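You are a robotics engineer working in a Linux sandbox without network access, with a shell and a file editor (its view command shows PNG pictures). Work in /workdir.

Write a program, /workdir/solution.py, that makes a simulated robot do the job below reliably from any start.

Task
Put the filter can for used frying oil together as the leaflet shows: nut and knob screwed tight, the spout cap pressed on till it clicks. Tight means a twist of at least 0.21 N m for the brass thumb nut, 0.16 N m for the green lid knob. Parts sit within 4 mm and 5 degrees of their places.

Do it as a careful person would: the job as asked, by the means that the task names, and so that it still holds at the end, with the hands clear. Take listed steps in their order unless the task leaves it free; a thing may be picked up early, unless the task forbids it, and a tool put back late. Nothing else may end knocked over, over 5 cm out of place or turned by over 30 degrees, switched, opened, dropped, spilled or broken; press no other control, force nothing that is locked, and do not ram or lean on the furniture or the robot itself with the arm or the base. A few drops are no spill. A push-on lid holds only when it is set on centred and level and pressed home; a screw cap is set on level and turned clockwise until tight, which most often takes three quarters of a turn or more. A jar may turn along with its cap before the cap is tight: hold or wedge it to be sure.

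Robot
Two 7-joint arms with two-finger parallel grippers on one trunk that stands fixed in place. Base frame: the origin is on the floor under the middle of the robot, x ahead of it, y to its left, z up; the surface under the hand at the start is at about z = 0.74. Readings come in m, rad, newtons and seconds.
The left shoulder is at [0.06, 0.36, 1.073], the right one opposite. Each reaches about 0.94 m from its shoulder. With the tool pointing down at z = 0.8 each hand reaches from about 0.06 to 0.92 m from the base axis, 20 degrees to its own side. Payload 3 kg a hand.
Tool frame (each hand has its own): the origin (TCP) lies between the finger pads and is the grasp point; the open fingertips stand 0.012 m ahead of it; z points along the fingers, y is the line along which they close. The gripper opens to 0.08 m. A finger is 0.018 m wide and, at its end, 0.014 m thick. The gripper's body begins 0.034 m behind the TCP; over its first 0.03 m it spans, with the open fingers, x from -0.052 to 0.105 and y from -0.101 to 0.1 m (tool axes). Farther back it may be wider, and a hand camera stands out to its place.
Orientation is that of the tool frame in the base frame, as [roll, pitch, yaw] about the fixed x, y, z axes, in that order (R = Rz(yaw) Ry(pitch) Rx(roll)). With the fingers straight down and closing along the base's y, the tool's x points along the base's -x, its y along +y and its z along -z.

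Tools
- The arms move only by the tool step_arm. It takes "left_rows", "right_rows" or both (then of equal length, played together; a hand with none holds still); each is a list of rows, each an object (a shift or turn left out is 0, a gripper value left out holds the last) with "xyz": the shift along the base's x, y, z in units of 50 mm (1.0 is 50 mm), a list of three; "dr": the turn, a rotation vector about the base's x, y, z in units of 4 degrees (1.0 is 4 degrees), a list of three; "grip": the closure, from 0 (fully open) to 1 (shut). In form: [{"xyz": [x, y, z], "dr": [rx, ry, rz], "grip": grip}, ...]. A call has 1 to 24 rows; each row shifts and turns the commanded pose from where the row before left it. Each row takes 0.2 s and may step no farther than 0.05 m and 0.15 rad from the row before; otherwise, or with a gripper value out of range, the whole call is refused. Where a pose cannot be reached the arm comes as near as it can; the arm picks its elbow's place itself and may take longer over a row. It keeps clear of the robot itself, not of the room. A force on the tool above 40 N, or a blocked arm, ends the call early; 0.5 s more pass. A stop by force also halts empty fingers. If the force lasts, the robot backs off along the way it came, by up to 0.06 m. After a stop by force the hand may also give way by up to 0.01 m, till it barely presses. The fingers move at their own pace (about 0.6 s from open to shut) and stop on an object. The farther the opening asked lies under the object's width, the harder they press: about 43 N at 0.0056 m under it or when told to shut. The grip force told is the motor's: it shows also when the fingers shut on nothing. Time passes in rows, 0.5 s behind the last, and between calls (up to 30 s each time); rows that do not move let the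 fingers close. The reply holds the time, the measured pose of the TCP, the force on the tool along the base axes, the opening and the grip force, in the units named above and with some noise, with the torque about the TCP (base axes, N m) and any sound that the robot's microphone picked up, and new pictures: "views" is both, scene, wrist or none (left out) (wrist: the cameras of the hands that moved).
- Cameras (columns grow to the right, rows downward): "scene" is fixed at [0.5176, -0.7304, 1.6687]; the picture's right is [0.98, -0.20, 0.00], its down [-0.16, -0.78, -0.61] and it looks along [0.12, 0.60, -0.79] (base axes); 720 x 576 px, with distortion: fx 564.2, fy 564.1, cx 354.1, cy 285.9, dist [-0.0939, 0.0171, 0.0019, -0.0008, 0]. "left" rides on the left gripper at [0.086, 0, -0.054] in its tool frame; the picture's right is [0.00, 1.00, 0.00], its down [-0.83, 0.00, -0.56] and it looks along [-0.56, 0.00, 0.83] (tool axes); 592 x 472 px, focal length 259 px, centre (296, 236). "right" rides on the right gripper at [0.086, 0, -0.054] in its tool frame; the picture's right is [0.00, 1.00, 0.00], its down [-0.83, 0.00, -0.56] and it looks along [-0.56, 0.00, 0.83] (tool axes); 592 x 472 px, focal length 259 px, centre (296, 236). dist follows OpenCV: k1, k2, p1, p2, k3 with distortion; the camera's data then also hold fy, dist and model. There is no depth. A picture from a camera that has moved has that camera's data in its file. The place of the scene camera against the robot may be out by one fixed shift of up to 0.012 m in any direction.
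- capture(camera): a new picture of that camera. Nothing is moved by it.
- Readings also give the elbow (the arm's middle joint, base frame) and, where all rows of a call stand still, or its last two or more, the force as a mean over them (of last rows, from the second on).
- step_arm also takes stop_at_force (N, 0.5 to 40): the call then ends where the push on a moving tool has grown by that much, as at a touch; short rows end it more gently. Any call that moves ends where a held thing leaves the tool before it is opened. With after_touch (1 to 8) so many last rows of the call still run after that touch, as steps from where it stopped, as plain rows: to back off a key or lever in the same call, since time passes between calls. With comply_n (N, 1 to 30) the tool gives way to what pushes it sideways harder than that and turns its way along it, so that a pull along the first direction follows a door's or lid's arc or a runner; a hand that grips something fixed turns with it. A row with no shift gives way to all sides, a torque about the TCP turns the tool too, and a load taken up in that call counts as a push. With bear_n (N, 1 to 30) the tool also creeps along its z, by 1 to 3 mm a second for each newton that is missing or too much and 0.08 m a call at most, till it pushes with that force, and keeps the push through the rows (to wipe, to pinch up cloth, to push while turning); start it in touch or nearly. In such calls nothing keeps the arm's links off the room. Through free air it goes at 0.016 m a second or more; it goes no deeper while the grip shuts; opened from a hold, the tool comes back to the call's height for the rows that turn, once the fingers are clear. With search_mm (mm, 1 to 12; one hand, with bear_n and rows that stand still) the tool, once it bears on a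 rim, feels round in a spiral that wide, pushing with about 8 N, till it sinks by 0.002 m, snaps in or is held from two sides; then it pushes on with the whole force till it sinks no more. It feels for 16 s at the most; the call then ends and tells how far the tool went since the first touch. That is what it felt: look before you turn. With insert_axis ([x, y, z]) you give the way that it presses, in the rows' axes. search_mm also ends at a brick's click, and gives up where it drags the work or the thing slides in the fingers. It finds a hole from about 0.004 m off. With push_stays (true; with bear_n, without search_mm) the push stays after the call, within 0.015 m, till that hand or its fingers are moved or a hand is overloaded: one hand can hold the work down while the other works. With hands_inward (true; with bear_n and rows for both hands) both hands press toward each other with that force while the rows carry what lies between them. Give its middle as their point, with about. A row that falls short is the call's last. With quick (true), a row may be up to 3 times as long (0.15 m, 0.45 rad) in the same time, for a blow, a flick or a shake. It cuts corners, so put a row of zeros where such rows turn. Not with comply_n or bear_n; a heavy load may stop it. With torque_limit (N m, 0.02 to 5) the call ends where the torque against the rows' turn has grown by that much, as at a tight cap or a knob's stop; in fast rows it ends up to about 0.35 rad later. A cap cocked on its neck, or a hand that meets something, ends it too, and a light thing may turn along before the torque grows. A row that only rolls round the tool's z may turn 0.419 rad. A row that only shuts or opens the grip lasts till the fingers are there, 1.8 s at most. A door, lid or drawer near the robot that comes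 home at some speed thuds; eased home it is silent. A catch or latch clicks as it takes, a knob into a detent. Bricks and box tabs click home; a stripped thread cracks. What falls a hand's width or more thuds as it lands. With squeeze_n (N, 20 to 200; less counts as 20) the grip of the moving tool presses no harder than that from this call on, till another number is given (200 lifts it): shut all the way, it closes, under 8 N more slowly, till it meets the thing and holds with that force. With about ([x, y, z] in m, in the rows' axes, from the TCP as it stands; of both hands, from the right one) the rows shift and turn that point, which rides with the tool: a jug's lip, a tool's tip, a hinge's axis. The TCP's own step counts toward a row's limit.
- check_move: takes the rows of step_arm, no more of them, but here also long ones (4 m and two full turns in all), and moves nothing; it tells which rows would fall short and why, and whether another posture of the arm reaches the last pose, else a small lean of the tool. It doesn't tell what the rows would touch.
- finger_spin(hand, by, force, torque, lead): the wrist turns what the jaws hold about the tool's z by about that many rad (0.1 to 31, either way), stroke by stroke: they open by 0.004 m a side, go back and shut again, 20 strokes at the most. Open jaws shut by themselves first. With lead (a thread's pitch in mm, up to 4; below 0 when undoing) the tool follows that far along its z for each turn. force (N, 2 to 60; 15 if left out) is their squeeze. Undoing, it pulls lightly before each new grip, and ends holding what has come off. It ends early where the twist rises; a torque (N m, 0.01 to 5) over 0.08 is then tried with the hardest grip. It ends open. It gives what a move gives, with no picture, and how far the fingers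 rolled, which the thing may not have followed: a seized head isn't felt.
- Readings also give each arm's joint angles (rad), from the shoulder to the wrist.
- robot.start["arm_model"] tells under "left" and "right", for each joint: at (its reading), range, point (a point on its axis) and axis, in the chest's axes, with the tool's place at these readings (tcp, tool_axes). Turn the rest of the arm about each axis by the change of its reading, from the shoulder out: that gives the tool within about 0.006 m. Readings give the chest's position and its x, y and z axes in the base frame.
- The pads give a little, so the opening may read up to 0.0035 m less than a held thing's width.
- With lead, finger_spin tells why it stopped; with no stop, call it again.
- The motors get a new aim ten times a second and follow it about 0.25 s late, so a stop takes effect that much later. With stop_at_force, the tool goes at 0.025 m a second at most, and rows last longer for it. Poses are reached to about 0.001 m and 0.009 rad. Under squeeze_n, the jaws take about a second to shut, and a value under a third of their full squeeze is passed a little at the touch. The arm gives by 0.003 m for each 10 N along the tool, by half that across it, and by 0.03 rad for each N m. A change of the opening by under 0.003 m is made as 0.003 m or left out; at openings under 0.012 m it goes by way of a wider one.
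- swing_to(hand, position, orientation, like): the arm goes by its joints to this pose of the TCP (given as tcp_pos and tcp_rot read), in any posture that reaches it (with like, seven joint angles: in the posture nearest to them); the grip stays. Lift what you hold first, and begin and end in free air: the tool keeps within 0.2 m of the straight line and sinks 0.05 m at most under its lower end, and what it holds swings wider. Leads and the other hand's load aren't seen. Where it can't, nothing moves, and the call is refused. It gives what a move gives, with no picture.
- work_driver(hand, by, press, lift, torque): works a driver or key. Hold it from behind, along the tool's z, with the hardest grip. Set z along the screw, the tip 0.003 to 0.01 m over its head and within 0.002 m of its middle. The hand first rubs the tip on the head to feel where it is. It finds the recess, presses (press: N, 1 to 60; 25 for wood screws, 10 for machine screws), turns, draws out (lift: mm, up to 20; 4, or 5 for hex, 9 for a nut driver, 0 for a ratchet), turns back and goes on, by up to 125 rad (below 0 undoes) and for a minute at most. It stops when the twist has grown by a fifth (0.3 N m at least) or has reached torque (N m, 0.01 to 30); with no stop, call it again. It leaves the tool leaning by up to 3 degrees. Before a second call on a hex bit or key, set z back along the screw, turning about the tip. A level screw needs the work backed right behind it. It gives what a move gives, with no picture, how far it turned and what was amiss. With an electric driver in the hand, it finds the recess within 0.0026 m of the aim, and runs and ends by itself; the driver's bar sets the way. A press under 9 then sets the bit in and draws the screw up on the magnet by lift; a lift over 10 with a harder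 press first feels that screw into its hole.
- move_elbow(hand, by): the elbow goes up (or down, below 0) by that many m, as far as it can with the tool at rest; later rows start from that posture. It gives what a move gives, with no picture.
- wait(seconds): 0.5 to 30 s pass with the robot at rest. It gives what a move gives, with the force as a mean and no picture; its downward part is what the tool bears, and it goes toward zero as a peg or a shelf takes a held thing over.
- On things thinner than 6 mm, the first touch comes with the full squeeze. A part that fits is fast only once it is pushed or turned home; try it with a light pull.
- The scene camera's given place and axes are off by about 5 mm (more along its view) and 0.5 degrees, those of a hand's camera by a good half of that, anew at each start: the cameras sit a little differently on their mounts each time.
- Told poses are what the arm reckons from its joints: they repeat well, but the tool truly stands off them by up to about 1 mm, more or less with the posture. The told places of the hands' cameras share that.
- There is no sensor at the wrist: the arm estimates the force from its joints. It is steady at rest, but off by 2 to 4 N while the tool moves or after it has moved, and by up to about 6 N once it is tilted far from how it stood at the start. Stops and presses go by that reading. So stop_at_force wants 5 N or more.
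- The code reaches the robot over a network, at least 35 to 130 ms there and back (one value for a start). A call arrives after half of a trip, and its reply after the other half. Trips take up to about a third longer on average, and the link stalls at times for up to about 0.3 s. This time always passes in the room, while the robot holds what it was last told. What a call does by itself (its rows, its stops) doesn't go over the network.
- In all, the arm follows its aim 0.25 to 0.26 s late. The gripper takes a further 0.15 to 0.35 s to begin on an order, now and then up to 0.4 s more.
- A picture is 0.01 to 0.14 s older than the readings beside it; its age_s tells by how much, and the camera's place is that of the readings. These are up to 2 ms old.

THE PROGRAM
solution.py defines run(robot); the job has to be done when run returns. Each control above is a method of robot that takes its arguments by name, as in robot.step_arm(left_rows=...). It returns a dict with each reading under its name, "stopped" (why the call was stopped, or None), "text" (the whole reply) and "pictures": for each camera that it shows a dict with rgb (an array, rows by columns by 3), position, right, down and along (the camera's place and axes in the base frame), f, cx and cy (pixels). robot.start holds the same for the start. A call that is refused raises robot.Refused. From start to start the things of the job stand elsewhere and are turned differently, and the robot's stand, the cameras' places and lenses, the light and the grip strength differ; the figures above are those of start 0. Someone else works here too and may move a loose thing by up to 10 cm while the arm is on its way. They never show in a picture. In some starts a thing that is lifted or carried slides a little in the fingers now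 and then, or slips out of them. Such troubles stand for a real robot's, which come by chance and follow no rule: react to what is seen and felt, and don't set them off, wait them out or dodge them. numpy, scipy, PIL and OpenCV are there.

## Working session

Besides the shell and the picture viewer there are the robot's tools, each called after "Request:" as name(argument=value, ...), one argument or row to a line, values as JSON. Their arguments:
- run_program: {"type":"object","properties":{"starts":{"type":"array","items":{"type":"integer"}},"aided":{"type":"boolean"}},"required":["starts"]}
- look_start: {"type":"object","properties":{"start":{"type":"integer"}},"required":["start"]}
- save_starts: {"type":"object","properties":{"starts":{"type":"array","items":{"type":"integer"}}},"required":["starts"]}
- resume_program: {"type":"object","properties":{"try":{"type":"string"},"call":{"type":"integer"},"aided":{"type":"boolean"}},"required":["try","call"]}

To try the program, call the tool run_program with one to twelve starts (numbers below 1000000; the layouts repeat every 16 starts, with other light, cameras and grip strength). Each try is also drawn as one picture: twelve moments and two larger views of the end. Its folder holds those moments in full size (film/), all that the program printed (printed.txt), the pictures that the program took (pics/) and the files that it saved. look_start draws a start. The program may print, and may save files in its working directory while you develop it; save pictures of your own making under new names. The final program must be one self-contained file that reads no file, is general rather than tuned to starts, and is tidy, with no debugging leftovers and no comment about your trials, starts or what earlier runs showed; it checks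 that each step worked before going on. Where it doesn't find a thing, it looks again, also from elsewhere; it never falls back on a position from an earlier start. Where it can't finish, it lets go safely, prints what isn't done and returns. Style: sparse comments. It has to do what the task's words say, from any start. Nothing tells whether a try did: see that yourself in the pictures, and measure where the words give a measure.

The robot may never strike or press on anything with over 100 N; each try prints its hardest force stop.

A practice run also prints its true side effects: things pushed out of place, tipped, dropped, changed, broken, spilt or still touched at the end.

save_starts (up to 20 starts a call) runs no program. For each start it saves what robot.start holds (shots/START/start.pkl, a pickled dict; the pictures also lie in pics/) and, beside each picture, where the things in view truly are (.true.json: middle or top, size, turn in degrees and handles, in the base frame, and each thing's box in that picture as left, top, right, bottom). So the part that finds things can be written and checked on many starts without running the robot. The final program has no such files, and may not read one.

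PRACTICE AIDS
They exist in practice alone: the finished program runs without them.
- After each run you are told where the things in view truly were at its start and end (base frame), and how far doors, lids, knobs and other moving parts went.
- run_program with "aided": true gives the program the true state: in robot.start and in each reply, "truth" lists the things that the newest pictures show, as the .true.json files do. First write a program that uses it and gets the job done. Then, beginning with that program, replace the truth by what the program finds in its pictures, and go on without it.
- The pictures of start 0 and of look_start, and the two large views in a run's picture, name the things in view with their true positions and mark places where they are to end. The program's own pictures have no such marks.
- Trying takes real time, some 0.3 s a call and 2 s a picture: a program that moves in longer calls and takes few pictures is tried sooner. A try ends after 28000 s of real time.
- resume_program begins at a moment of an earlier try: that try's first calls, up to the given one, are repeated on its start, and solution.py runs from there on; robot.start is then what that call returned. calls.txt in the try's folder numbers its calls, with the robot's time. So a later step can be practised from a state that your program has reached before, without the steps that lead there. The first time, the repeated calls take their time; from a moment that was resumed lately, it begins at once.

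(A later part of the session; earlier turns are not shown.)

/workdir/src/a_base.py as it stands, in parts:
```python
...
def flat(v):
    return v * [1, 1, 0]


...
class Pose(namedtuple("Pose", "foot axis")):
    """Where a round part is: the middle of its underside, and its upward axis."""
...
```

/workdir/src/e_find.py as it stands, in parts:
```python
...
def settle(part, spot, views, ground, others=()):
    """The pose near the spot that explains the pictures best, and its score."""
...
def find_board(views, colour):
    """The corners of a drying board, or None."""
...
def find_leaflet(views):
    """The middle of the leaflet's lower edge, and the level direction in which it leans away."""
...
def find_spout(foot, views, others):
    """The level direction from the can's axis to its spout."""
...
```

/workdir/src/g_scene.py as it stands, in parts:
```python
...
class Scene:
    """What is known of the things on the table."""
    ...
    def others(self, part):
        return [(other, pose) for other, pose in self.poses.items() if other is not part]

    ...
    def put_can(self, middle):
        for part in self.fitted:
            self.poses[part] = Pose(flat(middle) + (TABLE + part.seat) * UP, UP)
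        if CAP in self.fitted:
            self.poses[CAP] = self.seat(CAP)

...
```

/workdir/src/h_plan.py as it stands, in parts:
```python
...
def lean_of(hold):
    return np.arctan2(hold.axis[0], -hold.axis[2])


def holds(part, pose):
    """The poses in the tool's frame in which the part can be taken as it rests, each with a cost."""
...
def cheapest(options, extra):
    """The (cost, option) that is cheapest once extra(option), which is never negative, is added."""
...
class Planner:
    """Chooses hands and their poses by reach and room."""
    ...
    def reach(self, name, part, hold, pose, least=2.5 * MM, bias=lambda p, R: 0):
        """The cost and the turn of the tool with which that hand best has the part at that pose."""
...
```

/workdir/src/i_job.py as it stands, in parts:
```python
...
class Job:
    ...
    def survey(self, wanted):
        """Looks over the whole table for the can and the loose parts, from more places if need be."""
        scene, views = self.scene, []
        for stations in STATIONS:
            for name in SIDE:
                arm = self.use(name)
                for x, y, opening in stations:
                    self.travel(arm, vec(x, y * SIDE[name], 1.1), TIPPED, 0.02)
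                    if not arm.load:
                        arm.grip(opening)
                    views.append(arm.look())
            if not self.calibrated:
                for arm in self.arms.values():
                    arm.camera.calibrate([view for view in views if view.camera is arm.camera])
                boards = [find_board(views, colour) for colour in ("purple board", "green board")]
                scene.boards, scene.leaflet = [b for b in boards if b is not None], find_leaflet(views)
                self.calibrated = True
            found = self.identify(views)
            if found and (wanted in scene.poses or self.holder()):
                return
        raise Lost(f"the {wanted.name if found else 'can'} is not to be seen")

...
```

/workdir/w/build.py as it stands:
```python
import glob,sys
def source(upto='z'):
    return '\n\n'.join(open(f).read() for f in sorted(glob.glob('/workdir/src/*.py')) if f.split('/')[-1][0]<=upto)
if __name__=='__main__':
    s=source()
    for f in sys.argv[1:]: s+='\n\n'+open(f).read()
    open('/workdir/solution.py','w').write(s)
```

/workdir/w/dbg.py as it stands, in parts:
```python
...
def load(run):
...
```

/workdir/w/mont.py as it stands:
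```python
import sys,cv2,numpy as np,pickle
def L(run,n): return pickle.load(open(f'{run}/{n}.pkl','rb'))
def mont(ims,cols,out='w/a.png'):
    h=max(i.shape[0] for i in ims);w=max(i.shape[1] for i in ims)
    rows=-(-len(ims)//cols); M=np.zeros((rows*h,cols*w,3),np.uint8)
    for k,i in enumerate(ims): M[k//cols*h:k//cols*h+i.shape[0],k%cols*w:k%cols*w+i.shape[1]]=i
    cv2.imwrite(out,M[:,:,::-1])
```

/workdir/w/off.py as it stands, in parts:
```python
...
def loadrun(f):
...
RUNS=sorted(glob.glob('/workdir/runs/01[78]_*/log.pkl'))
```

```bash
cd /workdir && cut -c1-190 runs/019_start3/printed.txt | sed 's/np.float64//g' | head -150; ls runs/020_start4; cat runs/020_start4/solution.py | tail -50
```

```text
[0 c0 v0] SURVEY BOWL
[32 c20 v6]   calib 0.91 [ 1.3 -1.2 -2.8] [-0.2 -0.  -0.4]
[32 c20 v6]   calib 0.8 [-2.   1.8  6. ] [-0.2 -0.2 -0.2]
[32 c20 v6]    can [700.6 -26.6 740. ] err [0.6 1.4 0. ] tilt 0.0/0
[32 c20 v6]    sieve [ 783.4 -265.6  748.1] err [1.4 1.4 0.6] tilt 0.0/0
[32 c20 v6]    lid [653.9 256.5 747.2] err [ 0.6  0.3 -0.3] tilt 1.1/0
[32 c20 v6]    bowl [842.7 247.4 748.7] err [-0.2  0.7  0.7] tilt 0.5/0
[32 c20 v6]    cartridge [ 540.8 -257.3  744.6] err [ 2.   0.7 -0.7] tilt 11.7/11
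[32 c20 v6]    knob [ 645.4 -198.3  748. ] err [1.4 0.7 0. ] tilt 0.0/0
[32 c20 v6]    nut [ 589.7 -333.5  748. ] err [ 1.7  1.5 -0. ] tilt 0.0/0
[32 c20 v6]    cap [ 508.1 -143.   740. ] err [ 1.1 -0.   0. ] tilt 0.0/0
[32 c20 v6] PICK BOWL
[32 c20 v6]   plan left lean 0 cost 0.0
[55 c26 v8]   loose err [-0.3  1.1 -0.3] tilt 0.2/0 q [(0.86), (0.86)]
[55 c26 v8]   plan left lean 0 cost 0.0
[62 c29 v9]   loose err [-0.4  0.9 -0.7] tilt 0.4/0 q [(0.81), (0.86), (0.78)]
[74 c39 v11]   load hold [ 1.6 64.2 31.9] -0.1 seen [ 1.6 64.2 31.9] -0.1 true [ 0.2 64.4 30.5] tilt 0.9/0 q 0.7 op 2.7 F 43.1
[74 c39 v11] PUT_IN LEFT
[89 c44 v13]   load hold [ 1.6 64.3 31.8] -0.0 seen [ 1.6 64.3 31.8] -0.0 true [ 1.1 65.  31.3] tilt 0.4/0 q 0.76 op 2.7 F 43.2
[89 c44 v13]   mate can err [-0.5  1.8  0. ] tilt 0.0/0 seat [699.9 -26.9 820. ] q [(0.6), (0.8)]
[95 c46 v14]   load hold [ 1.5 64.3 31.9] -0.1 seen [ 1.5 64.3 31.9] -0.1 true [ 1.  63.9 30.9] tilt 0.3/0 q 0.74 op 2.7 F 43.4
[95 c46 v14]   mate can err [-0.5  1.5  0. ] tilt 0.0/0 seat [699.8 -26.7 820. ] q [(0.66), (0.79), (0.71)]
[111 c57 v14]   lowered to [-0.   0.5 -0.6] F [ 0.9 -0.8  1. ]
[114 c60 v14] CHECK_FITTED LEFT BOWL
[124 c64 v16]   FITTED bowl [ 0.  1. -0.] 0
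[124 c64 v16] PICK CARTRIDGE
[124 c64 v16]   plan left lean 0 cost 1.9
[131 c67 v16] move_elbow {'hand': 'left', 'by': 0.3}
[138 c70 v17] move_elbow {'hand': 'left', 'by': 0.3}
[139 c71 v18]   loose err [ 0.7  0.9 -0. ] tilt 10.4/11 q [(0.79), (0.81)]
[139 c71 v18]   plan left lean 0 cost 2.5
[147 c74 v19]   loose err [ 0.5  0.9 -0.2] tilt 10.5/11 q [(0.79), (0.79), (0.82)]
[162 c87 v21]   load hold [-0.9  0.  17.2] 0.0 seen [-0.9  0.3 17.6] 0.7 true [-1.6  0.4 16.8] tilt 10.4/11 q 0.64 op 55.8 F 42.9
[162 c87 v21] PUT_IN LEFT
[178 c93 v23]   load hold [-0.9  0.  17.2] 0.0 seen [-0.9  0.3 17.6] 0.7 true [-0.5  0.2 17.1] tilt 0.2/2 q 0.63 op 55.8 F 42.7
[178 c93 v23]   mate bowl err [-0.8  0.3  0. ] tilt 0.0/0 seat [699.1 -26.7 824. ] q [(0.8), (0.81)]
[186 c96 v24]   load hold [-0.9  0.  17.2] 0.0 seen [-0.9  0.3 17.6] 0.7 true [-1.4 -0.2 17.1] tilt 0.1/2 q 0.6 op 55.8 F 42.9
[186 c96 v24]   mate bowl err [-0.7  0.4  0. ] tilt 0.0/0 seat [699.3 -26.8 824. ] q [(0.8), (0.79), (0.62)]
[201 c106 v24]   lowered to [ 0.1 -0.1 13.2] F [2.  1.2 0.2]
[204 c108 v24] CHECK_FITTED LEFT CARTRIDGE
[213 c112 v26]   FITTED cartridge [ 0.  0. -0.] 0
[213 c112 v26] PICK NUT
[213 c112 v26]   plan right lean 0 cost 2.2
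[233 c119 v28]   loose err [ 0.2  1.3 -0.1] tilt 0.0/0 q [(0.82), (0.81)]
[233 c119 v28]   plan right lean 0 cost 2.2
[239 c122 v29]   loose err [ 0.1  1.2 -0.1] tilt 0.0/0 q [(0.82), (0.81), (0.78)]
[254 c135 v31]   load hold [-0.1  0.   8.1] 0.2 seen [0.8 0.  8.4] 0.4 true [ 1.1 -1.   7.5] tilt 0.4/1 q 0.75 op 29.3 F 43.2
[254 c135 v31] PUT_IN RIGHT
[270 c141 v33]   load hold [-0.1  0.   8.1] 0.2 seen [0.8 0.  8.4] 0.4 true [0.2 1.  8.5] tilt 0.1/1 q 0.71 op 29.3 F 43.0
[270 c141 v33]   mate bowl err [-0.4  0.7  0. ] tilt 0.0/0 seat [699.6 -26.  852. ] q [(0.67), (0.8)]
[273 c143 v34]   load hold [-0.1  0.   8.1] 0.2 seen [0.8 0.  8.4] 0.4 true [0.6 0.5 8.1] tilt 0.2/0 q 0.78 op 29.3 F 43.1
[273 c143 v34]   mate bowl err [-0.8  0.7  0. ] tilt 0.0/0 seat [699.3 -26.2 852. ] q [(0.6), (0.84), (0.74)]
[286 c153 v34]   lowered to [-0.3 -0.   7.6] F [-0.8 -1.1  1.8]
[292 c155 v34]   stroke 21 [699.2 -26.7 875.3] [ 0.6 -1.2  7.9] 29.3 1.28 twist 0.01
[302 c159 v34] move_elbow {'hand': 'right', 'by': 0.3}
[315 c166 v34]   stroke 24 [699.9 -25.2 877.2] [-0.6 -0.7  7.4] 29.3 1.21 twist -0.03
[336 c176 v34]   stroke 24 [700.1 -27.2 876.5] [-0.3 -2.2  5.7] 28.5 1.24 twist -0.02
[357 c186 v34]   stroke 24 [699.8 -26.4 875. ] [-1.4 -1.5  8.9] 29.3 1.26 twist -0.03
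[378 c196 v34]   stroke 24 [700.1 -25.9 873.1] [-0.3 -0.6  8.7] 28.5 1.27 twist -0.02
[399 c206 v34]   stroke 24 [699.4 -27.2 873.3] [-1.6 -1.8  6.9] 28.9 1.29 twist 0.00
[420 c216 v34]   stroke 24 [700.3 -25.  872.5] [-1.6 -1.4  7.9] 29.3 1.3 twist 0.00
[430 c220 v34] move_elbow {'hand': 'right', 'by': 0.3}
[440 c225 v34]   stroke 24 [700.7 -26.9 871.7] [-1.2 -2.1  7.1] 28.5 1.16 twist 0.05
[461 c235 v34]   stroke 24 [699.8 -25.3 870.8] [-1.9 -1.8  7.1] 28.9 1.18 twist 0.02
[482 c245 v34]   stroke 24 [699.8 -26.  871. ] [-0.4 -1.6  7.7] 29.3 1.21 twist 0.08
[503 c255 v34]   stroke 24 [700.4 -26.2 869.5] [-2.4 -2.4 10.4] 28.5 1.24 twist 0.15
[518 c264 v34]   stroke 9 [700.7 -24.9 870.7] [-1.7  0.5 13.7] 28.9 -0.19 twist 0.33
[530 c273 v34]   stroke 9 [699.7 -25.  869.7] [-5.7 -3.4 15.4] 28.5 -0.18 twist 0.36
[534 c276 v34] CHECK_FITTED RIGHT NUT
[542 c280 v36]   FITTED nut [ 1.  2. -0.] 0
[542 c280 v36] PICK SIEVE
[542 c280 v36]   plan right lean 0 cost 0.9
[553 c285 v38]   loose err [0.  1.3 0.5] tilt 0.0/0 q [(0.77), (0.85)]
[553 c285 v38]   plan right lean 0 cost 0.9
[559 c288 v39]   loose err [0.1 1.2 0.3] tilt 0.0/0 q [(0.76), (0.86), (0.63)]
[573 c300 v39] !! Trouble the grip on the sieve is wrong ['run', 'assemble', 'fit_part', 'pick']
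sieve: the grip on the sieve is wrong
[573 c300 v39] PICK SIEVE
[573 c300 v39]   plan right lean 0 cost 0.9
[584 c305 v41]   loose err [-0.3  1.   0.5] tilt 0.0/0 q [(0.81), (0.78)]
[584 c305 v41]   plan right lean 0 cost 0.9
[591 c308 v42]   loose err [-0.2  0.9  0.4] tilt 0.0/0 q [(0.82), (0.77), (0.64)]
[606 c321 v44]   load hold [ 0.4 57.1 18.6] 0.2 seen [ 0.4 57.1 18.6] 0.2 true [ 1.3 56.1 17.7] tilt 0.3/0 q 0.63 op 4.3 F 42.7
[606 c321 v44] PUT_IN RIGHT
[623 c327 v46]   load hold [ 0.5 57.  18.1] 0.1 seen [ 0.5 57.  18.1] 0.1 true [ 1.2 58.2 16.9] tilt 12.5/13 q 0.7 op 4.3 F 42.5
[623 c327 v46]   mate bowl err [-0.2  1.6  0. ] tilt 0.0/0 seat [701.8 -22.9 876. ] q [(0.71), (0.68)]
[632 c330 v47]   load hold [ 1.1 56.8 17.6] -0.3 seen [ 1.1 56.8 17.6] -0.3 true [ 0.4 56.  16.9] tilt 0.8/1 q 0.56 op 4.3 F 43.0
[632 c330 v47]   mate bowl err [0.4 2.1 0. ] tilt 0.0/0 seat [702.  -23.3 876. ] q [(0.77), (0.57), (0.43)]
[644 c340 v47]   lowered to [-0.2  0.3 19.3] F [-1.8  0.   1.3]
[647 c343 v47] CHECK_FITTED RIGHT SIEVE
[656 c347 v49]   FITTED sieve [ 1.   2.  -0.5] 0
[656 c347 v49] PICK LID
[656 c347 v49]   plan left lean -5 cost 0.4
[672 c353 v51]   loose err [-0.1  1.1 -0.2] tilt 0.1/0 q [(0.84), (0.89)]
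[672 c353 v51]   plan left lean -5 cost 0.4
[677 c356 v52]   loose err [-0.1  1.  -0.6] tilt 0.1/0 q [(0.82), (0.88), (0.79)]
[689 c365 v54]   load hold [ 0.3  0.  12.4] -5.0 seen [ 0.3  0.  12.4] -5.0 true [ 0.1  0.4 10.8] tilt 0.3/0 q 0.81 op 25.0 F 43.2
[689 c365 v54] PUT_IN LEFT
[710 c371 v56]   load hold [ 0.4  0.  12.4] -4.9 seen [ 0.4  0.  12.4] -4.9 true [ 0.1  0.8 10.6] tilt 4.8/5 q 0.7 op 25.0 F 42.7
[710 c371 v56]   mate sieve err [-0.9  1.1  0.5] tilt 0.0/0 seat [701.5 -24.3 896. ] q [(0.57), (0.73)]
[718 c374 v57]   load hold [ 0.3  0.  12.5] -5.0 seen [ 0.3  0.  12.5] -5.0 true [-0.3 -0.5 10.8] tilt 0.4/1 q 0.74 op 25.0 F 42.9
[718 c374 v57]   mate sieve err [-0.8  0.9  0.5] tilt 0.0/0 seat [701.6 -24.4 896. ] q [(0.61), (0.76), (0.26)]
[730 c384 v57]   lowered to [ 0.3  0.3 -1.7] F [0.6 0.8 1.3]
[734 c387 v57] CHECK_FITTED LEFT LID
[742 c391 v59]   FITTED lid [ 0.   3.  -0.5] 0
[742 c391 v59] PICK KNOB
[742 c391 v59]   plan right lean 0 cost 1.1
[759 c397 v61]   loose err [0.3 1.3 0. ] tilt 0.0/0 q [(0.68), (0.68)]
[759 c397 v61]   plan right lean 0 cost 1.1
[765 c400 v62]   loose err [ 0.2  1.2 -0. ] tilt 0.0/0 q [(0.68), (0.68), (0.67)]
[780 c413 v64]   load hold [0.2 0.  8. ] -0.0 seen [ 2.3 -0.2  7.1] -2.6 true [ 1.3 -1.1  8.1] tilt 0.0/0 q 0.6 op 30.4 F 43.1
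[780 c413 v64] PUT_IN RIGHT
[792 c417 v66]   load hold [0.2 0.  8. ] -0.0 seen [ 2.3 -0.2  7.1] -2.6 true [-0.  -1.2  7.5] tilt 0.1/0 q 0.57 op 30.4 F 43.0
[792 c417 v66]   mate lid err [0.5 1.1 0.5] tilt 0.0/0 seat [701.3 -23.  922. ] q [(0.8), (0.79)]
[802 c420 v67]   load hold [0.2 0.  8. ] -0.0 seen [ 2.3 -0.2  7.1] -2.6 true [0.8 0.6 8.1] tilt 0.3/0 q 0.54 op 30.4 F 43.0
[802 c420 v67]   mate lid err [0.3 1.  0.5] tilt 0.0/0 seat [701.2 -23.  922. ] q [(0.82), (0.79), (0.53)]
[814 c430 v67]   lowered to [0.4 0.  3.3] F [-0.3 -0.4  1.9]
[821 c432 v67]   stroke 21 [701.9 -23.3 947.2] [-3.  -0.8  8.3] 30.4 1.33 twist -0.02
[843 c443 v67]   stroke 24 [701.7 -22.6 947.6] [-3.5 -1.8  7.9] 30.8 1.36 twist 0.01
[864 c453 v67]   stroke 24 [702.1 -22.6 947.7] [-0.7 -1.4  7.5] 30.8 1.37 twist -0.03
[884 c463 v67]   stroke 24 [702.1 -23.5 945.7] [-1.3 -1.7  6.9] 30.4 1.36 twist 0.00
[906 c472 v67]   stroke 24 [702.4 -22.7 946.6] [-1.  -0.1  9.2] 30.4 1.36 twist 0.13
[921 c481 v67]   stroke 9 [702.8 -21.9 946.8] [-2.  -0.4 12.6] 30.4 -0.1 twist 0.15
[933 c490 v67]   stroke 9 [701.9 -22.  947.2] [-2.8 -2.4 12.6] 30.8 -0.09 twist 0.25
[946 c499 v67]   stroke 9 [702.5 -22.  946.7] [-1.6 -0.2 12.5] 30.8 -0.11 twist 0.11
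[958 c508 v67]   stroke 9 [702.6 -21.2 946.7] [-2.1  0.6 12. ] 30.4 -0.1 twist 0.18
[971 c517 v67]   stroke 9 [701.8 -21.5 947.8] [-2.2 -0.7 14.3] 30.8 -0.1 twist 0.24
[983 c526 v67]   stroke 9 [701.1 -21.6 946.4] [-3.4 -0.3 12.6] 30.8 -0.1 twist 0.23
[987 c529 v67] CHECK_FITTED RIGHT KNOB
[995 c533 v69] !! Trouble the knob does not sit right ['assemble', 'fit_part', 'check_fitted']
knob: the knob does not sit right
[995 c533 v69] PICK KNOB
[995 c533 v69]   plan right lean 0 cost 1.1
[1005 c538 v71] !! Lost the knob is not where it was ['fit_part', 'pick', 'measure_loose']
knob: the knob is not where it was
[1005 c538 v71] SURVEY KNOB
[1041 c558 v77]    can [704.1 -20.3 740. ] err [3.1 4.7 0. ] tilt 0.0/0
[1041 c558 v77]    bowl [704.1 -20.3 820. ] err [2.1 1.7 0. ] tilt 0.0/0
[1041 c558 v77]    cartridge [704.1 -20.3 824. ] err [2.1 1.7 0. ] tilt 0.0/0
[1041 c558 v77]    nut [704.1 -20.3 852. ] err [2.1 1.7 0. ] tilt 0.0/0
[1041 c558 v77]    sieve [704.1 -20.3 876. ] err [1.1 0.7 0.5] tilt 0.0/0
[1041 c558 v77]    lid [704.1 -20.3 896. ] err [0.1 0.7 0.5] tilt 0.0/0
[1041 c558 v77]    cap [ 508.3 -142.8  740. ] err [1.3 0.2 0. ] tilt 0.0/0
[1080 c578 v83]    can [703.7 -19.9 740. ] err [2.7 5.1 0. ] tilt 0.0/0
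[1080 c578 v83]    bowl [703.7 -19.9 820. ] err [1.7 2.1 0. ] tilt 0.0/0
[1080 c578 v83]    cartridge [703.7 -19.9 824. ] err [1.7 2.1 0. ] tilt 0.0/0
[1080 c578 v83]    nut [703.7 -19.9 852. ] err [1.7 2.1 0. ] tilt 0.0/0
[1080 c578 v83]    sieve [703.7 -19.9 876. ] err [0.7 1.1 0.5] tilt 0.0/0
[1080 c578 v83]    lid [703.7 -19.9 896. ] err [-0.3  1.1  0.5] tilt 0.0/0
[1080 c578 v83]    cap [ 508.1 -142.9  740. ] err [ 1.1  0.1 -0. ] tilt 0.0/0
calls.txt
dbg.txt
film
film.png
pics
printed.txt
solution.py
            for t in s.r.capture(camera=c)['truth']:
                if name in t['name']: return np.array(t['centre']), t
    def say(s, h, tag):
        r = s.last
        std = ('t:', 'left_', 'right_', 'chest', 'left joints', 'right joints')
        extra = [l for l in r['text'].split('\n') if not l.startswith(std)]
        print(tag, 't', r.get('t'), r[h + '_tcp_pos'], 'F', r[h + '_contact_force'], 'T', r[h + '_ft_torque'], 'op', r[h + '_opening'], r[h + '_grip_force'], extra)
    def step(s, h, rows, tag=None, **kw):
        s.last = s.r.step_arm(**{h + '_rows': rows}, **kw)
        if tag: s.say(h, tag)
        return s.last
    def grip(s, h, w, tag=None, **kw):
        return s.step(h, [dict(grip=float(np.clip(1 - w / 0.08, 0, 1)))], tag, **kw)
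    def down(s, h, d, F=6, tag=None, mm=2.0):
        n = min(24, int(np.ceil(d * 1000 / mm)))
        return s.step(h, [dict(xyz=[0, 0, -d / n / 0.05])] * n, tag, stop_at_force=F)
    def up(s, h, d):
        p, R = s.pose(h); return s.go(h, p + [0, 0, d], R, step=0.02)
    def call(s, h, name, tag, **kw):
        s.last = getattr(s.r, name)(**kw); s.say(h, tag); return s.last
D = np.radians
A = np.array
def brief(b, *names):
    tr = b.r.capture(camera='scene')['truth']
    for t in tr:
        if any(n in t['name'] for n in names): print('    ', t['name'], t['centre'], t['yaw'], t['tilt'], t['foot_top_z'], {k: v for k, v in t.items() if k not in ('name', 'centre', 'size', 'yaw', 'tilt', 'foot_top_z')} or '')
def extra(r):
    return [l[:90] for l in r['text'].split('\n') if not l.startswith(('t:', 'left', 'right', 'chest'))]
def run(robot):
    b=Bot(robot); h='right'
    out=open('dbg.txt','w')
    def P(*a): print(*a,file=out,flush=True)
    mid=A([.6635,-.031,.8715]); brg=np.arctan2(mid[1]+.36,mid[0]-.06)
    R=rz(brg+.785+.4)@DOWN
    def yaws():
        tr=robot.capture(camera='scene')['truth']
        return [(t['name'][-4:],t['yaw']) for t in tr if any(n in t['name'] for n in('cream','bowl','nut'))]
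    b.grip(h,.044); b.up(h,.012)
    for press,limit,shut in [(0,.08,0),(0,.12,0),(0,.16,0),(8,.15,1),(8,.2,1),(8,.25,1),(15,.25,1),(15,.3,1),(15,.35,1),(15,.4,1),(15,.45,1),(22,.35,1),(22,.4,1),(22,.45,1),(22,.5,1),(22,.55,1)]:
        b.go(h,mid+[0,0,.004],rz(.15)@R); b.go(h,mid,R); b.go(h,mid,R)
        t0=b.last[h+'_ft_torque'][2]
        if shut: b.grip(h,0)
        t1=b.last[h+'_ft_torque'][2]
        y0=b.last[h+'_tcp_rot'][2]
        kw=dict(bear_n=press) if press else {}
        r=b.step(h,[dict()]*4+[dict(dr=[0,0,-.6])]*20,torque_limit=limit,**kw)
        t2=r[h+'_ft_torque'][2]; y1=r[h+'_tcp_rot'][2]; ex=extra(r); z=r[h+'_tcp_pos']; F=r[h+'_contact_force']
        b.grip(h,.044); t3=b.last[h+'_ft_torque'][2]
        b.up(h,.012)
        P(press,limit,'turned %.0f'%np.degrees((y0-y1+np.pi)%(2*np.pi)-np.pi),'Tz',t0,t1,t2,t3,z,F,[e[:40] for e in ex],yaws())
```

View /workdir/start0/pics/000_scene.png

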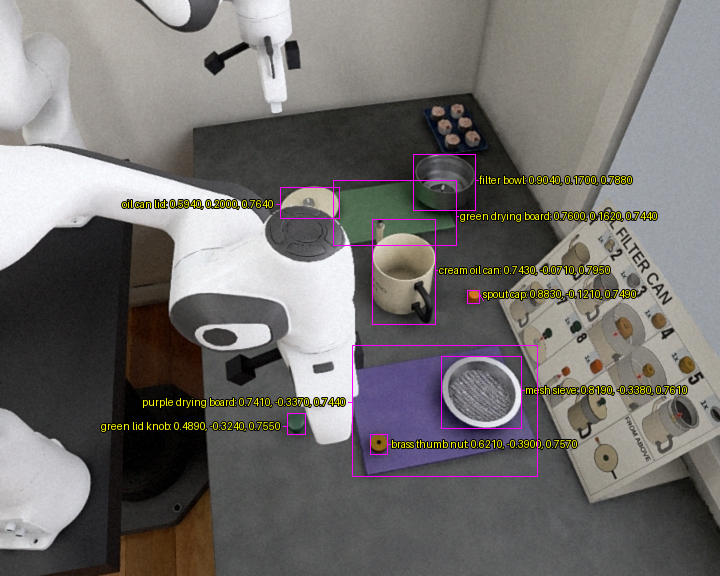

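```bash
cd /workdir && cut -c1-260 runs/020_start4/dbg.txt; cd w && time python plantest.py
```

```text
0 0.08 turned 48 Tz 0.02 0.02 -0.1 -0.1 [0.6631, -0.0307, 0.8714] [-0.3, -1.9, 1.1] [] [(' can', -94.0), ('bowl', -77.0), (' nut', 114.0)]
0 0.12 turned 33 Tz -0.1 -0.1 0.05 0.05 [0.6639, -0.0301, 0.8714] [0.8, -0.9, 1.7] ['stopped in row 19 (right hand): the torq'] [(' can', -94.0), ('bowl', -77.0), (' nut', 114.0)]
0 0.16 turned 48 Tz 0.0 0.0 0.09 0.09 [0.6638, -0.0311, 0.8715] [0.6, -2.4, 0.4] [] [(' can', -94.0), ('bowl', -77.0), (' nut', 114.0)]
8 0.15 turned 2 Tz -0.07 -0.14 -0.1 -0.13 [0.6644, -0.0304, 0.8716] [-0.4, 0.2, 2.0] ['stopped in row 7 (right hand): the torqu'] [(' can', -94.0), ('bowl', -80.0), (' nut', 111.0)]
8 0.2 turned 6 Tz -0.03 -0.05 -0.08 -0.04 [0.6638, -0.0305, 0.8706] [0.9, -0.5, 1.9] ['stopped in row 8 (right hand): the torqu'] [(' can', -94.0), ('bowl', -84.0), (' nut', 107.0)]
8 0.25 turned 11 Tz -0.14 -0.08 -0.05 -0.04 [0.6639, -0.0309, 0.871] [-0.5, -2.9, 3.0] ['stopped in row 10 (right hand): the torq'] [(' can', -94.0), ('bowl', -91.0), (' nut', 100.0)]
15 0.25 turned 11 Tz -0.08 -0.04 -0.02 -0.02 [0.6639, -0.0311, 0.8703] [-0.8, -2.2, 2.2] ['stopped in row 10 (right hand): the torq'] [(' can', -94.0), ('bowl', -91.0), (' nut', 100.0)]
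15 0.3 turned 11 Tz 0.0 -0.01 -0.04 -0.07 [0.6644, -0.0312, 0.8705] [1.5, -0.8, -0.3] ['stopped in row 11 (right hand): the torq'] [(' can', -94.0), ('bowl', -92.0), (' nut', 99.0)]
15 0.35 turned 26 Tz 0.04 0.04 0.06 0.04 [0.6641, -0.0302, 0.8702] [-1.8, -1.1, 2.0] ['stopped in row 16 (right hand): the torq'] [(' can', -94.0), ('bowl', -103.0), (' nut', 87.0)]
15 0.4 turned 47 Tz 0.09 0.11 0.27 -0.04 [0.6638, -0.0296, 0.8702] [-2.0, -0.7, 14.7] [] [(' can', -95.0), ('bowl', -125.0), (' nut', 64.0)]
15 0.45 turned 47 Tz -0.06 -0.08 0.33 -0.04 [0.665, -0.0295, 0.8703] [-2.3, -1.4, 15.9] [] [(' can', -97.0), ('bowl', -153.0), (' nut', 36.0)]
22 0.35 turned 17 Tz 0.02 -0.04 0.03 0.03 [0.6653, -0.0302, 0.8701] [-0.7, 0.5, 2.6] ['stopped in row 13 (right hand): the torq'] [(' can', -97.0), ('bowl', -154.0), (' nut', 35.0)]
22 0.4 turned 20 Tz 0.01 0.03 -0.06 -0.04 [0.6651, -0.0303, 0.8702] [-2.0, -1.1, 0.8] ['stopped in row 14 (right hand): the torq'] [(' can', -99.0), ('bowl', -156.0), (' nut', 33.0)]
22 0.45 turned 22 Tz -0.02 -0.06 0.05 0.01 [0.6646, -0.0295, 0.8703] [-3.1, -1.3, 4.2] ['stopped in row 15 (right hand): the torq'] [(' can', -99.0), ('bowl', -158.0), (' nut', 30.0)]
22 0.5 turned 26 Tz -0.05 -0.07 0.11 0.06 [0.6649, -0.0298, 0.8703] [1.5, -0.7, 2.3] ['stopped in row 16 (right hand): the torq'] [(' can', -100.0), ('bowl', -161.0), (' nut', 27.0)]
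22 0.55 turned 8 Tz -0.08 -0.09 -0.1 -0.11 [0.6644, -0.0313, 0.8703] [0.8, -0.5, 2.8] ['stopped in row 9 (right hand): the torqu'] [(' can', -101.0), ('bowl', -165.0), (' nut', 23.0)]
   cap [ 563.4  -236.03  751.83] [ 0.12  0.99 -0.03] -9.0 89
2 bowl l 0 c0.0 0.1s | cart l 0 c1.4 0.2s | nut*[tilt 0>0 [ 0.48 -0.  ] r] r 10 c0.9 0.5s | siev r 0 c0.2 0.1s | lid r 0 c0.0 0.0s | knob*[tilt 77>0 [ 0.48 -0.  ] r] r -30 c4.5 0.6s | cap* NONE 1.4s
0 bowl l -30 c2.0 0.5s | cart r 0 c2.4 0.1s | nut r 0 c1.8 0.1s | siev r 0 c0.9 0.1s | lid r -5 c0.4 0.1s | knob*[tilt 0>0 [ 0.5 -0. ] r] r 15 c0.8 0.4s | cap* NONE 0.5s
1 bowl l 0 c0.0 0.1s | cart l 0 c1.5 0.2s | nut r 0 c3.2 0.1s | siev r 0 c0.9 0.1s | lid r 0 c0.0 0.0s | knob r 0 c1.3 0.0s | cap* NONE 1.0s
10 bowl l 0 c0.2 0.1s | cart l 0 c1.3 0.2s | nut r 0 c3.0 0.1s | siev r 0 c0.9 0.1s | lid r 0 c0.1 0.0s | knob*[tilt 83>0 [ 0.46 -0.02] l] r 52 c7.5 1.3s | cap l -25 c2.8 0.5s
12 bowl l 0 c0.0 0.1s | cart*[tilt 0>0 [0.46 0.04] l] l -15 c1.5 1.0s | nut l 0 c1.4 0.1s | siev r 0 c0.2 0.1s | lid r -10 c0.7 0.1s | knob l 0 c1.1 0.1s | cap l -20 c2.2 0.4s
   cap [699.5  -66.23 750.2 ] [-0.08  1.    0.03] -177.0 89
13 bowl l 30 c2.9 0.5s | cart l 0 c1.3 0.2s | nut r 0 c2.1 0.1s | siev r 0 c0.9 0.1s | lid l 5 c0.3 0.1s | knob r 0 c2.4 0.1s | cap*[tilt 89>84 [ 0.42 -0.08] l] r -112 c26.0 4.3s
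14 bowl l 0 c0.0 0.1s | cart l 0 c1.3 0.2s | nut r 0 c2.3 0.1s | siev r 0 c0.9 0.1s | lid r -5 c0.3 0.1s | knob r 0 c1.4 0.0s | cap*[tilt 1>0 [ 0.48 -0.  ] l] r 5 c1.8 1.6s
15 bowl l 0 c0.1 0.1s | cart l 0 c1.3 0.2s | nut l 0 c1.4 0.1s | siev r 0 c0.9 0.1s | lid l 0 c0.0 0.0s | knob*[tilt 79>0 [0.46 0.02] l] r 52 c6.5 1.2s | cap l -20 c2.5 0.4s
3 bowl l 0 c0.0 0.1s | cart l 0 c2.1 0.2s | nut r 0 c2.2 0.1s | siev r 0 c0.9 0.1s | lid l -5 c0.4 0.1s | knob r 0 c1.1 0.0s | cap l -20 c2.2 0.5s
5 bowl l 0 c0.0 0.1s | cart r 0 c1.8 0.2s | nut r 0 c3.2 0.1s | siev r 0 c0.9 0.1s | lid*[tilt 0>0 [ 0.44 -0.  ] r] l -30 c3.4 0.6s | knob r 0 c1.8 0.1s | cap*[tilt 0>0 [0.46 0.04] l] r 35 c5.0 1.5s
7 bowl l 0 c0.0 0.1s | cart*[tilt 7>0 [ 0.5 -0. ] l] r -30 c3.4 0.7s | nut r 0 c2.5 0.1s | siev r 0 c0.2 0.1s | lid l 15 c0.8 0.2s | knob l 0 c1.7 0.0s | cap l -20 c2.2 0.5s
8 bowl l 25 c1.7 0.5s | cart l 0 c1.3 0.2s | nut r 0 c2.2 0.1s | siev r 0 c0.9 0.1s | lid l 0 c0.0 0.0s | knob l 0 c1.2 0.1s | cap l -20 c3.6 0.4s
real	1m14.765s
user	1m14.661s
sys	0m2.838s
```

```bash
cd /workdir && python - <<'E'
import json,glob
for s in range(16):
    T={}
    for f in glob.glob(f'shots/{s}/**/*.true.json',recursive=True):
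        d=json.load(open(f))
        for t in (d if isinstance(d,list) else d.get('things',d.get('truth',[]))): T[t['name']]=t
    print(s,' | '.join(f"{n.split()[-1][:4]} {t['centre'][0]:.3f},{t['centre'][1]:.3f}"+(f" y{t['yaw']}" if 'can' in n.split()[-1] or 'board' in n else '')+(f" T{t['tilt']}" if t.get('tilt',0)>3 else '') for n,t in sorted(T.items(),key=lambda x:x[0].split()[-1]) if 'tray' not in n))
E
```

```text
0 boar 0.741,-0.337 y-91.0 | boar 0.760,0.162 y-90.0 | bowl 0.904,0.170 | can 0.743,-0.071 y-77.0 | cap 0.883,-0.121 | cart 0.540,-0.184 | knob 0.489,-0.324 | lid 0.594,0.200 T6 | nut 0.621,-0.390 | siev 0.819,-0.338
1 boar 0.630,0.268 y-95.0 | boar 0.653,-0.242 y-93.0 | bowl 0.754,0.272 | can 0.664,0.018 y-87.0 | cap 0.792,-0.019 | cart 0.486,-0.157 T10 | knob 0.622,-0.242 | lid 0.459,0.267 T6 | nut 0.531,-0.291 | siev 0.731,-0.246
2 boar 0.674,0.154 y-89.0 | boar 0.649,-0.339 y-91.0 | bowl 0.759,0.202 | can 0.669,-0.076 y-85.0 | cap 0.565,-0.226 T89 | cart 0.439,-0.206 | knob 0.500,-0.461 T76 | lid 0.531,0.160 | nut 0.527,-0.391 | siev 0.716,-0.453 T7
3 boar 0.711,0.198 y-91.0 | boar 0.704,-0.272 y-86.0 | bowl 0.843,0.247 | can 0.700,-0.028 y-90.0 | cap 0.507,-0.143 | cart 0.536,-0.258 T11 | knob 0.644,-0.199 | lid 0.653,0.256 | nut 0.588,-0.335 | siev 0.782,-0.267
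4 boar 0.626,0.215 y-89.0 | boar 0.655,-0.278 y-90.0 | bowl 0.773,0.249 | can 0.661,-0.034 y-87.0 | cap 0.564,-0.100 | cart 0.494,-0.078 | knob 0.577,-0.451 | leaf 0.924,-0.316 | lid 0.520,0.208 | nut 0.535,-0.333 | siev 0.730,-0.366
5 boar 0.655,-0.278 y-90.0 | boar 0.655,0.212 y-90.0 | bowl 0.768,0.275 | can 0.650,-0.028 y-90.0 | cap 0.772,-0.150 | cart 0.503,0.050 | knob 0.609,-0.395 | lid 0.832,0.031 | nut 0.535,-0.333 | siev 0.733,-0.278
6 boar 0.711,0.319 y-92.0 | boar 0.705,-0.178 y-90.0 | bowl 0.838,0.295 | can 0.707,0.076 y-90.0 | cap 0.542,0.029 | cart 0.415,-0.203 | knob 0.736,-0.146 | lid 0.554,0.215 T4 | nut 0.585,-0.233 | siev 0.757,-0.266
7 boar 0.752,-0.235 y-93.0 | boar 0.752,0.265 y-94.0 | bowl 0.832,0.317 | can 0.725,0.010 y-92.0 | cap 0.510,-0.101 | cart 0.869,-0.121 T10 | knob 0.439,-0.132 | lid 0.596,0.284 T8 | nut 0.630,-0.284 | siev 0.814,-0.308
8 boar 0.714,0.269 y-90.0 | boar 0.705,-0.228 y-90.0 | bowl 0.867,0.077 | can 0.698,0.017 y-91.0 | cap 0.522,-0.318 | cart 0.575,-0.170 | knob 0.472,-0.087 | lid 0.712,0.360 T8 | nut 0.585,-0.283 | siev 0.742,-0.220
9 boar 0.670,0.236 y-82.0 | boar 0.631,-0.273 y-84.0 | bowl 0.683,0.314 | can 0.650,-0.013 y-87.0 | cap 0.761,-0.083 | cart 0.791,-0.014 | knob 0.511,-0.286 | lid 0.495,0.159 T5 | nut 0.517,-0.341 | siev 0.728,-0.343
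10 boar 0.655,0.262 y-90.0 | boar 0.659,-0.226 y-89.0 | bowl 0.821,0.322 T11 | can 0.652,0.033 y-91.0 | cap 0.527,0.126 | cart 0.446,-0.145 | knob 0.701,-0.342 T77 | lid 0.471,0.267 T5 | nut 0.540,-0.283 | siev 0.737,-0.224
11 boar 0.648,-0.329 y-89.0 | boar 0.647,0.168 y-83.0 | bowl 0.752,0.233 | can 0.648,-0.068 y-89.0 | cap 0.529,-0.041 | cart 0.787,-0.022 | knob 0.450,-0.194 | leaf 0.930,-0.348 | lid 0.481,0.095 T5 | nut 0.528,-0.386 | siev 0.696,-0.291
12 boar 0.655,-0.128 y-90.0 | boar 0.653,0.366 y-96.0 | bowl 0.718,0.458 T12 | can 0.650,0.123 y-87.0 | cap 0.406,-0.229 | cart 0.778,0.182 | knob 0.598,-0.089 | leaf 0.934,-0.137 | lid 0.463,0.317 T5 | nut 0.535,-0.183 | siev 0.711,-0.180
13 boar 0.705,-0.178 y-90.0 | boar 0.709,0.304 y-90.0 | bowl 0.914,0.147 | can 0.703,0.077 y-90.0 | cap 0.699,-0.057 T89 | cart 0.459,-0.109 | knob 0.564,-0.299 | lid 0.609,0.325 | nut 0.585,-0.233 | siev 0.783,-0.178
14 boar 0.681,0.214 y-82.0 | boar 0.705,-0.278 y-90.0 | bowl 0.822,0.280 | can 0.681,-0.036 y-96.0 | cap 0.815,-0.373 | cart 0.464,-0.153 | knob 0.633,-0.431 | lid 0.572,0.196 | nut 0.585,-0.333 | siev 0.748,-0.262
15 boar 0.655,-0.128 y-90.0 | boar 0.671,0.390 y-88.0 | bowl 0.825,0.199 | can 0.646,0.143 y-93.0 | cap 0.362,-0.036 | cart 0.418,-0.264 | knob 0.742,-0.248 T78 | leaf 0.929,-0.150 | lid 0.711,0.440 | nut 0.535,-0.183 | siev 0.643,-0.095
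```

```bash
cd /workdir/w && cat > scenes.py <<'E'
from off import *
import os
def build():
    out={}
    for f in RUNS:
        V,T,cams,q=loadrun(f)
        sc=Scene(); views=V['survey']+V['park']
        sc.boards=[find_board(views,c) for c in ("purple board","green board")]; sc.leaflet=find_leaflet(views)
        for part,t in T.items():
            sc.poses[part]=settle(part,np.array(t['centre']),V.get(part,views),sc.ground)[1]
        sc.spout=find_spout(flat(sc.poses[CAN].foot)+TABLE*UP,views,sc.others(None))
        out[int(f.split('/')[-2][9:])]=dict(boards=sc.boards,leaflet=sc.leaflet,spout=sc.spout,poses={k.name:tuple(v) for k,v in sc.poses.items()})
    pickle.dump(out,open('/workdir/w/scenes.pkl','wb'))
if not os.path.exists('/workdir/w/scenes.pkl'): build()
PARTS={p.name:p for p in STEPS+[CAN,SPOUT]}
SC=pickle.load(open('/workdir/w/scenes.pkl','rb'))
def scene(k,upto=None):
    d=SC[k]; sc=Scene(); sc.boards,sc.leaflet,sc.spout=d['boards'],d['leaflet'],d['spout']
    sc.poses={PARTS[n]:Pose(*p) for n,p in d['poses'].items()}
    for part in STEPS[:STEPS.index(upto)] if upto else []:
        sc.fitted.append(part); sc.put_can(sc.poses[CAN].foot)
    return sc
E
cat > t.py <<'E'
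from scenes import *
for k in (0,1,2,5,13):
    for upto in (BOWL,CARTRIDGE,SIEVE,CAP):
        sc=scene(k,upto); pl=Planner(sc,CAP); pose=sc.poses[CAP]
        res=[]
        for least in (2.5*MM,):
          for name in SIDE:
            c,b=cheapest([(c,h) for c,h in holds(CAP,pose)],lambda h: pl.reach(name,CAP,h,pose,least)[0])
            res.append((name,round(c,1),b and round(lean_of(b)/DEG)))
        print(k,upto.name,res,flush=True)
E
time python t.py
```

```text
0 bowl [('left', inf, None), ('right', inf, None)]
0 cartridge [('left', inf, None), ('right', inf, None)]
0 sieve [('left', inf, None), ('right', inf, None)]
0 cap [('left', inf, None), ('right', inf, None)]
1 bowl [('left', inf, None), ('right', inf, None)]
1 cartridge [('left', inf, None), ('right', inf, None)]
1 sieve [('left', inf, None), ('right', inf, None)]
1 cap [('left', inf, None), ('right', inf, None)]
2 bowl [('left', np.float64(10.5), 75), ('right', np.float64(10.5), -75)]
2 cartridge [('left', inf, None), ('right', inf, None)]
2 sieve [('left', inf, None), ('right', inf, None)]
2 cap [('left', inf, None), ('right', inf, None)]
5 bowl [('left', inf, None), ('right', inf, None)]
5 cartridge [('left', inf, None), ('right', inf, None)]
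5 sieve [('left', inf, None), ('right', inf, None)]
5 cap [('left', inf, None), ('right', np.float64(4.7), 35)]
13 bowl [('left', inf, None), ('right', np.float64(10.5), -90)]
13 cartridge [('left', inf, None), ('right', inf, None)]
13 sieve [('left', inf, None), ('right', inf, None)]
13 cap [('left', inf, None), ('right', np.float64(13.6), -112)]
real	0m59.935s
user	1m0.145s
sys	0m2.317s
```

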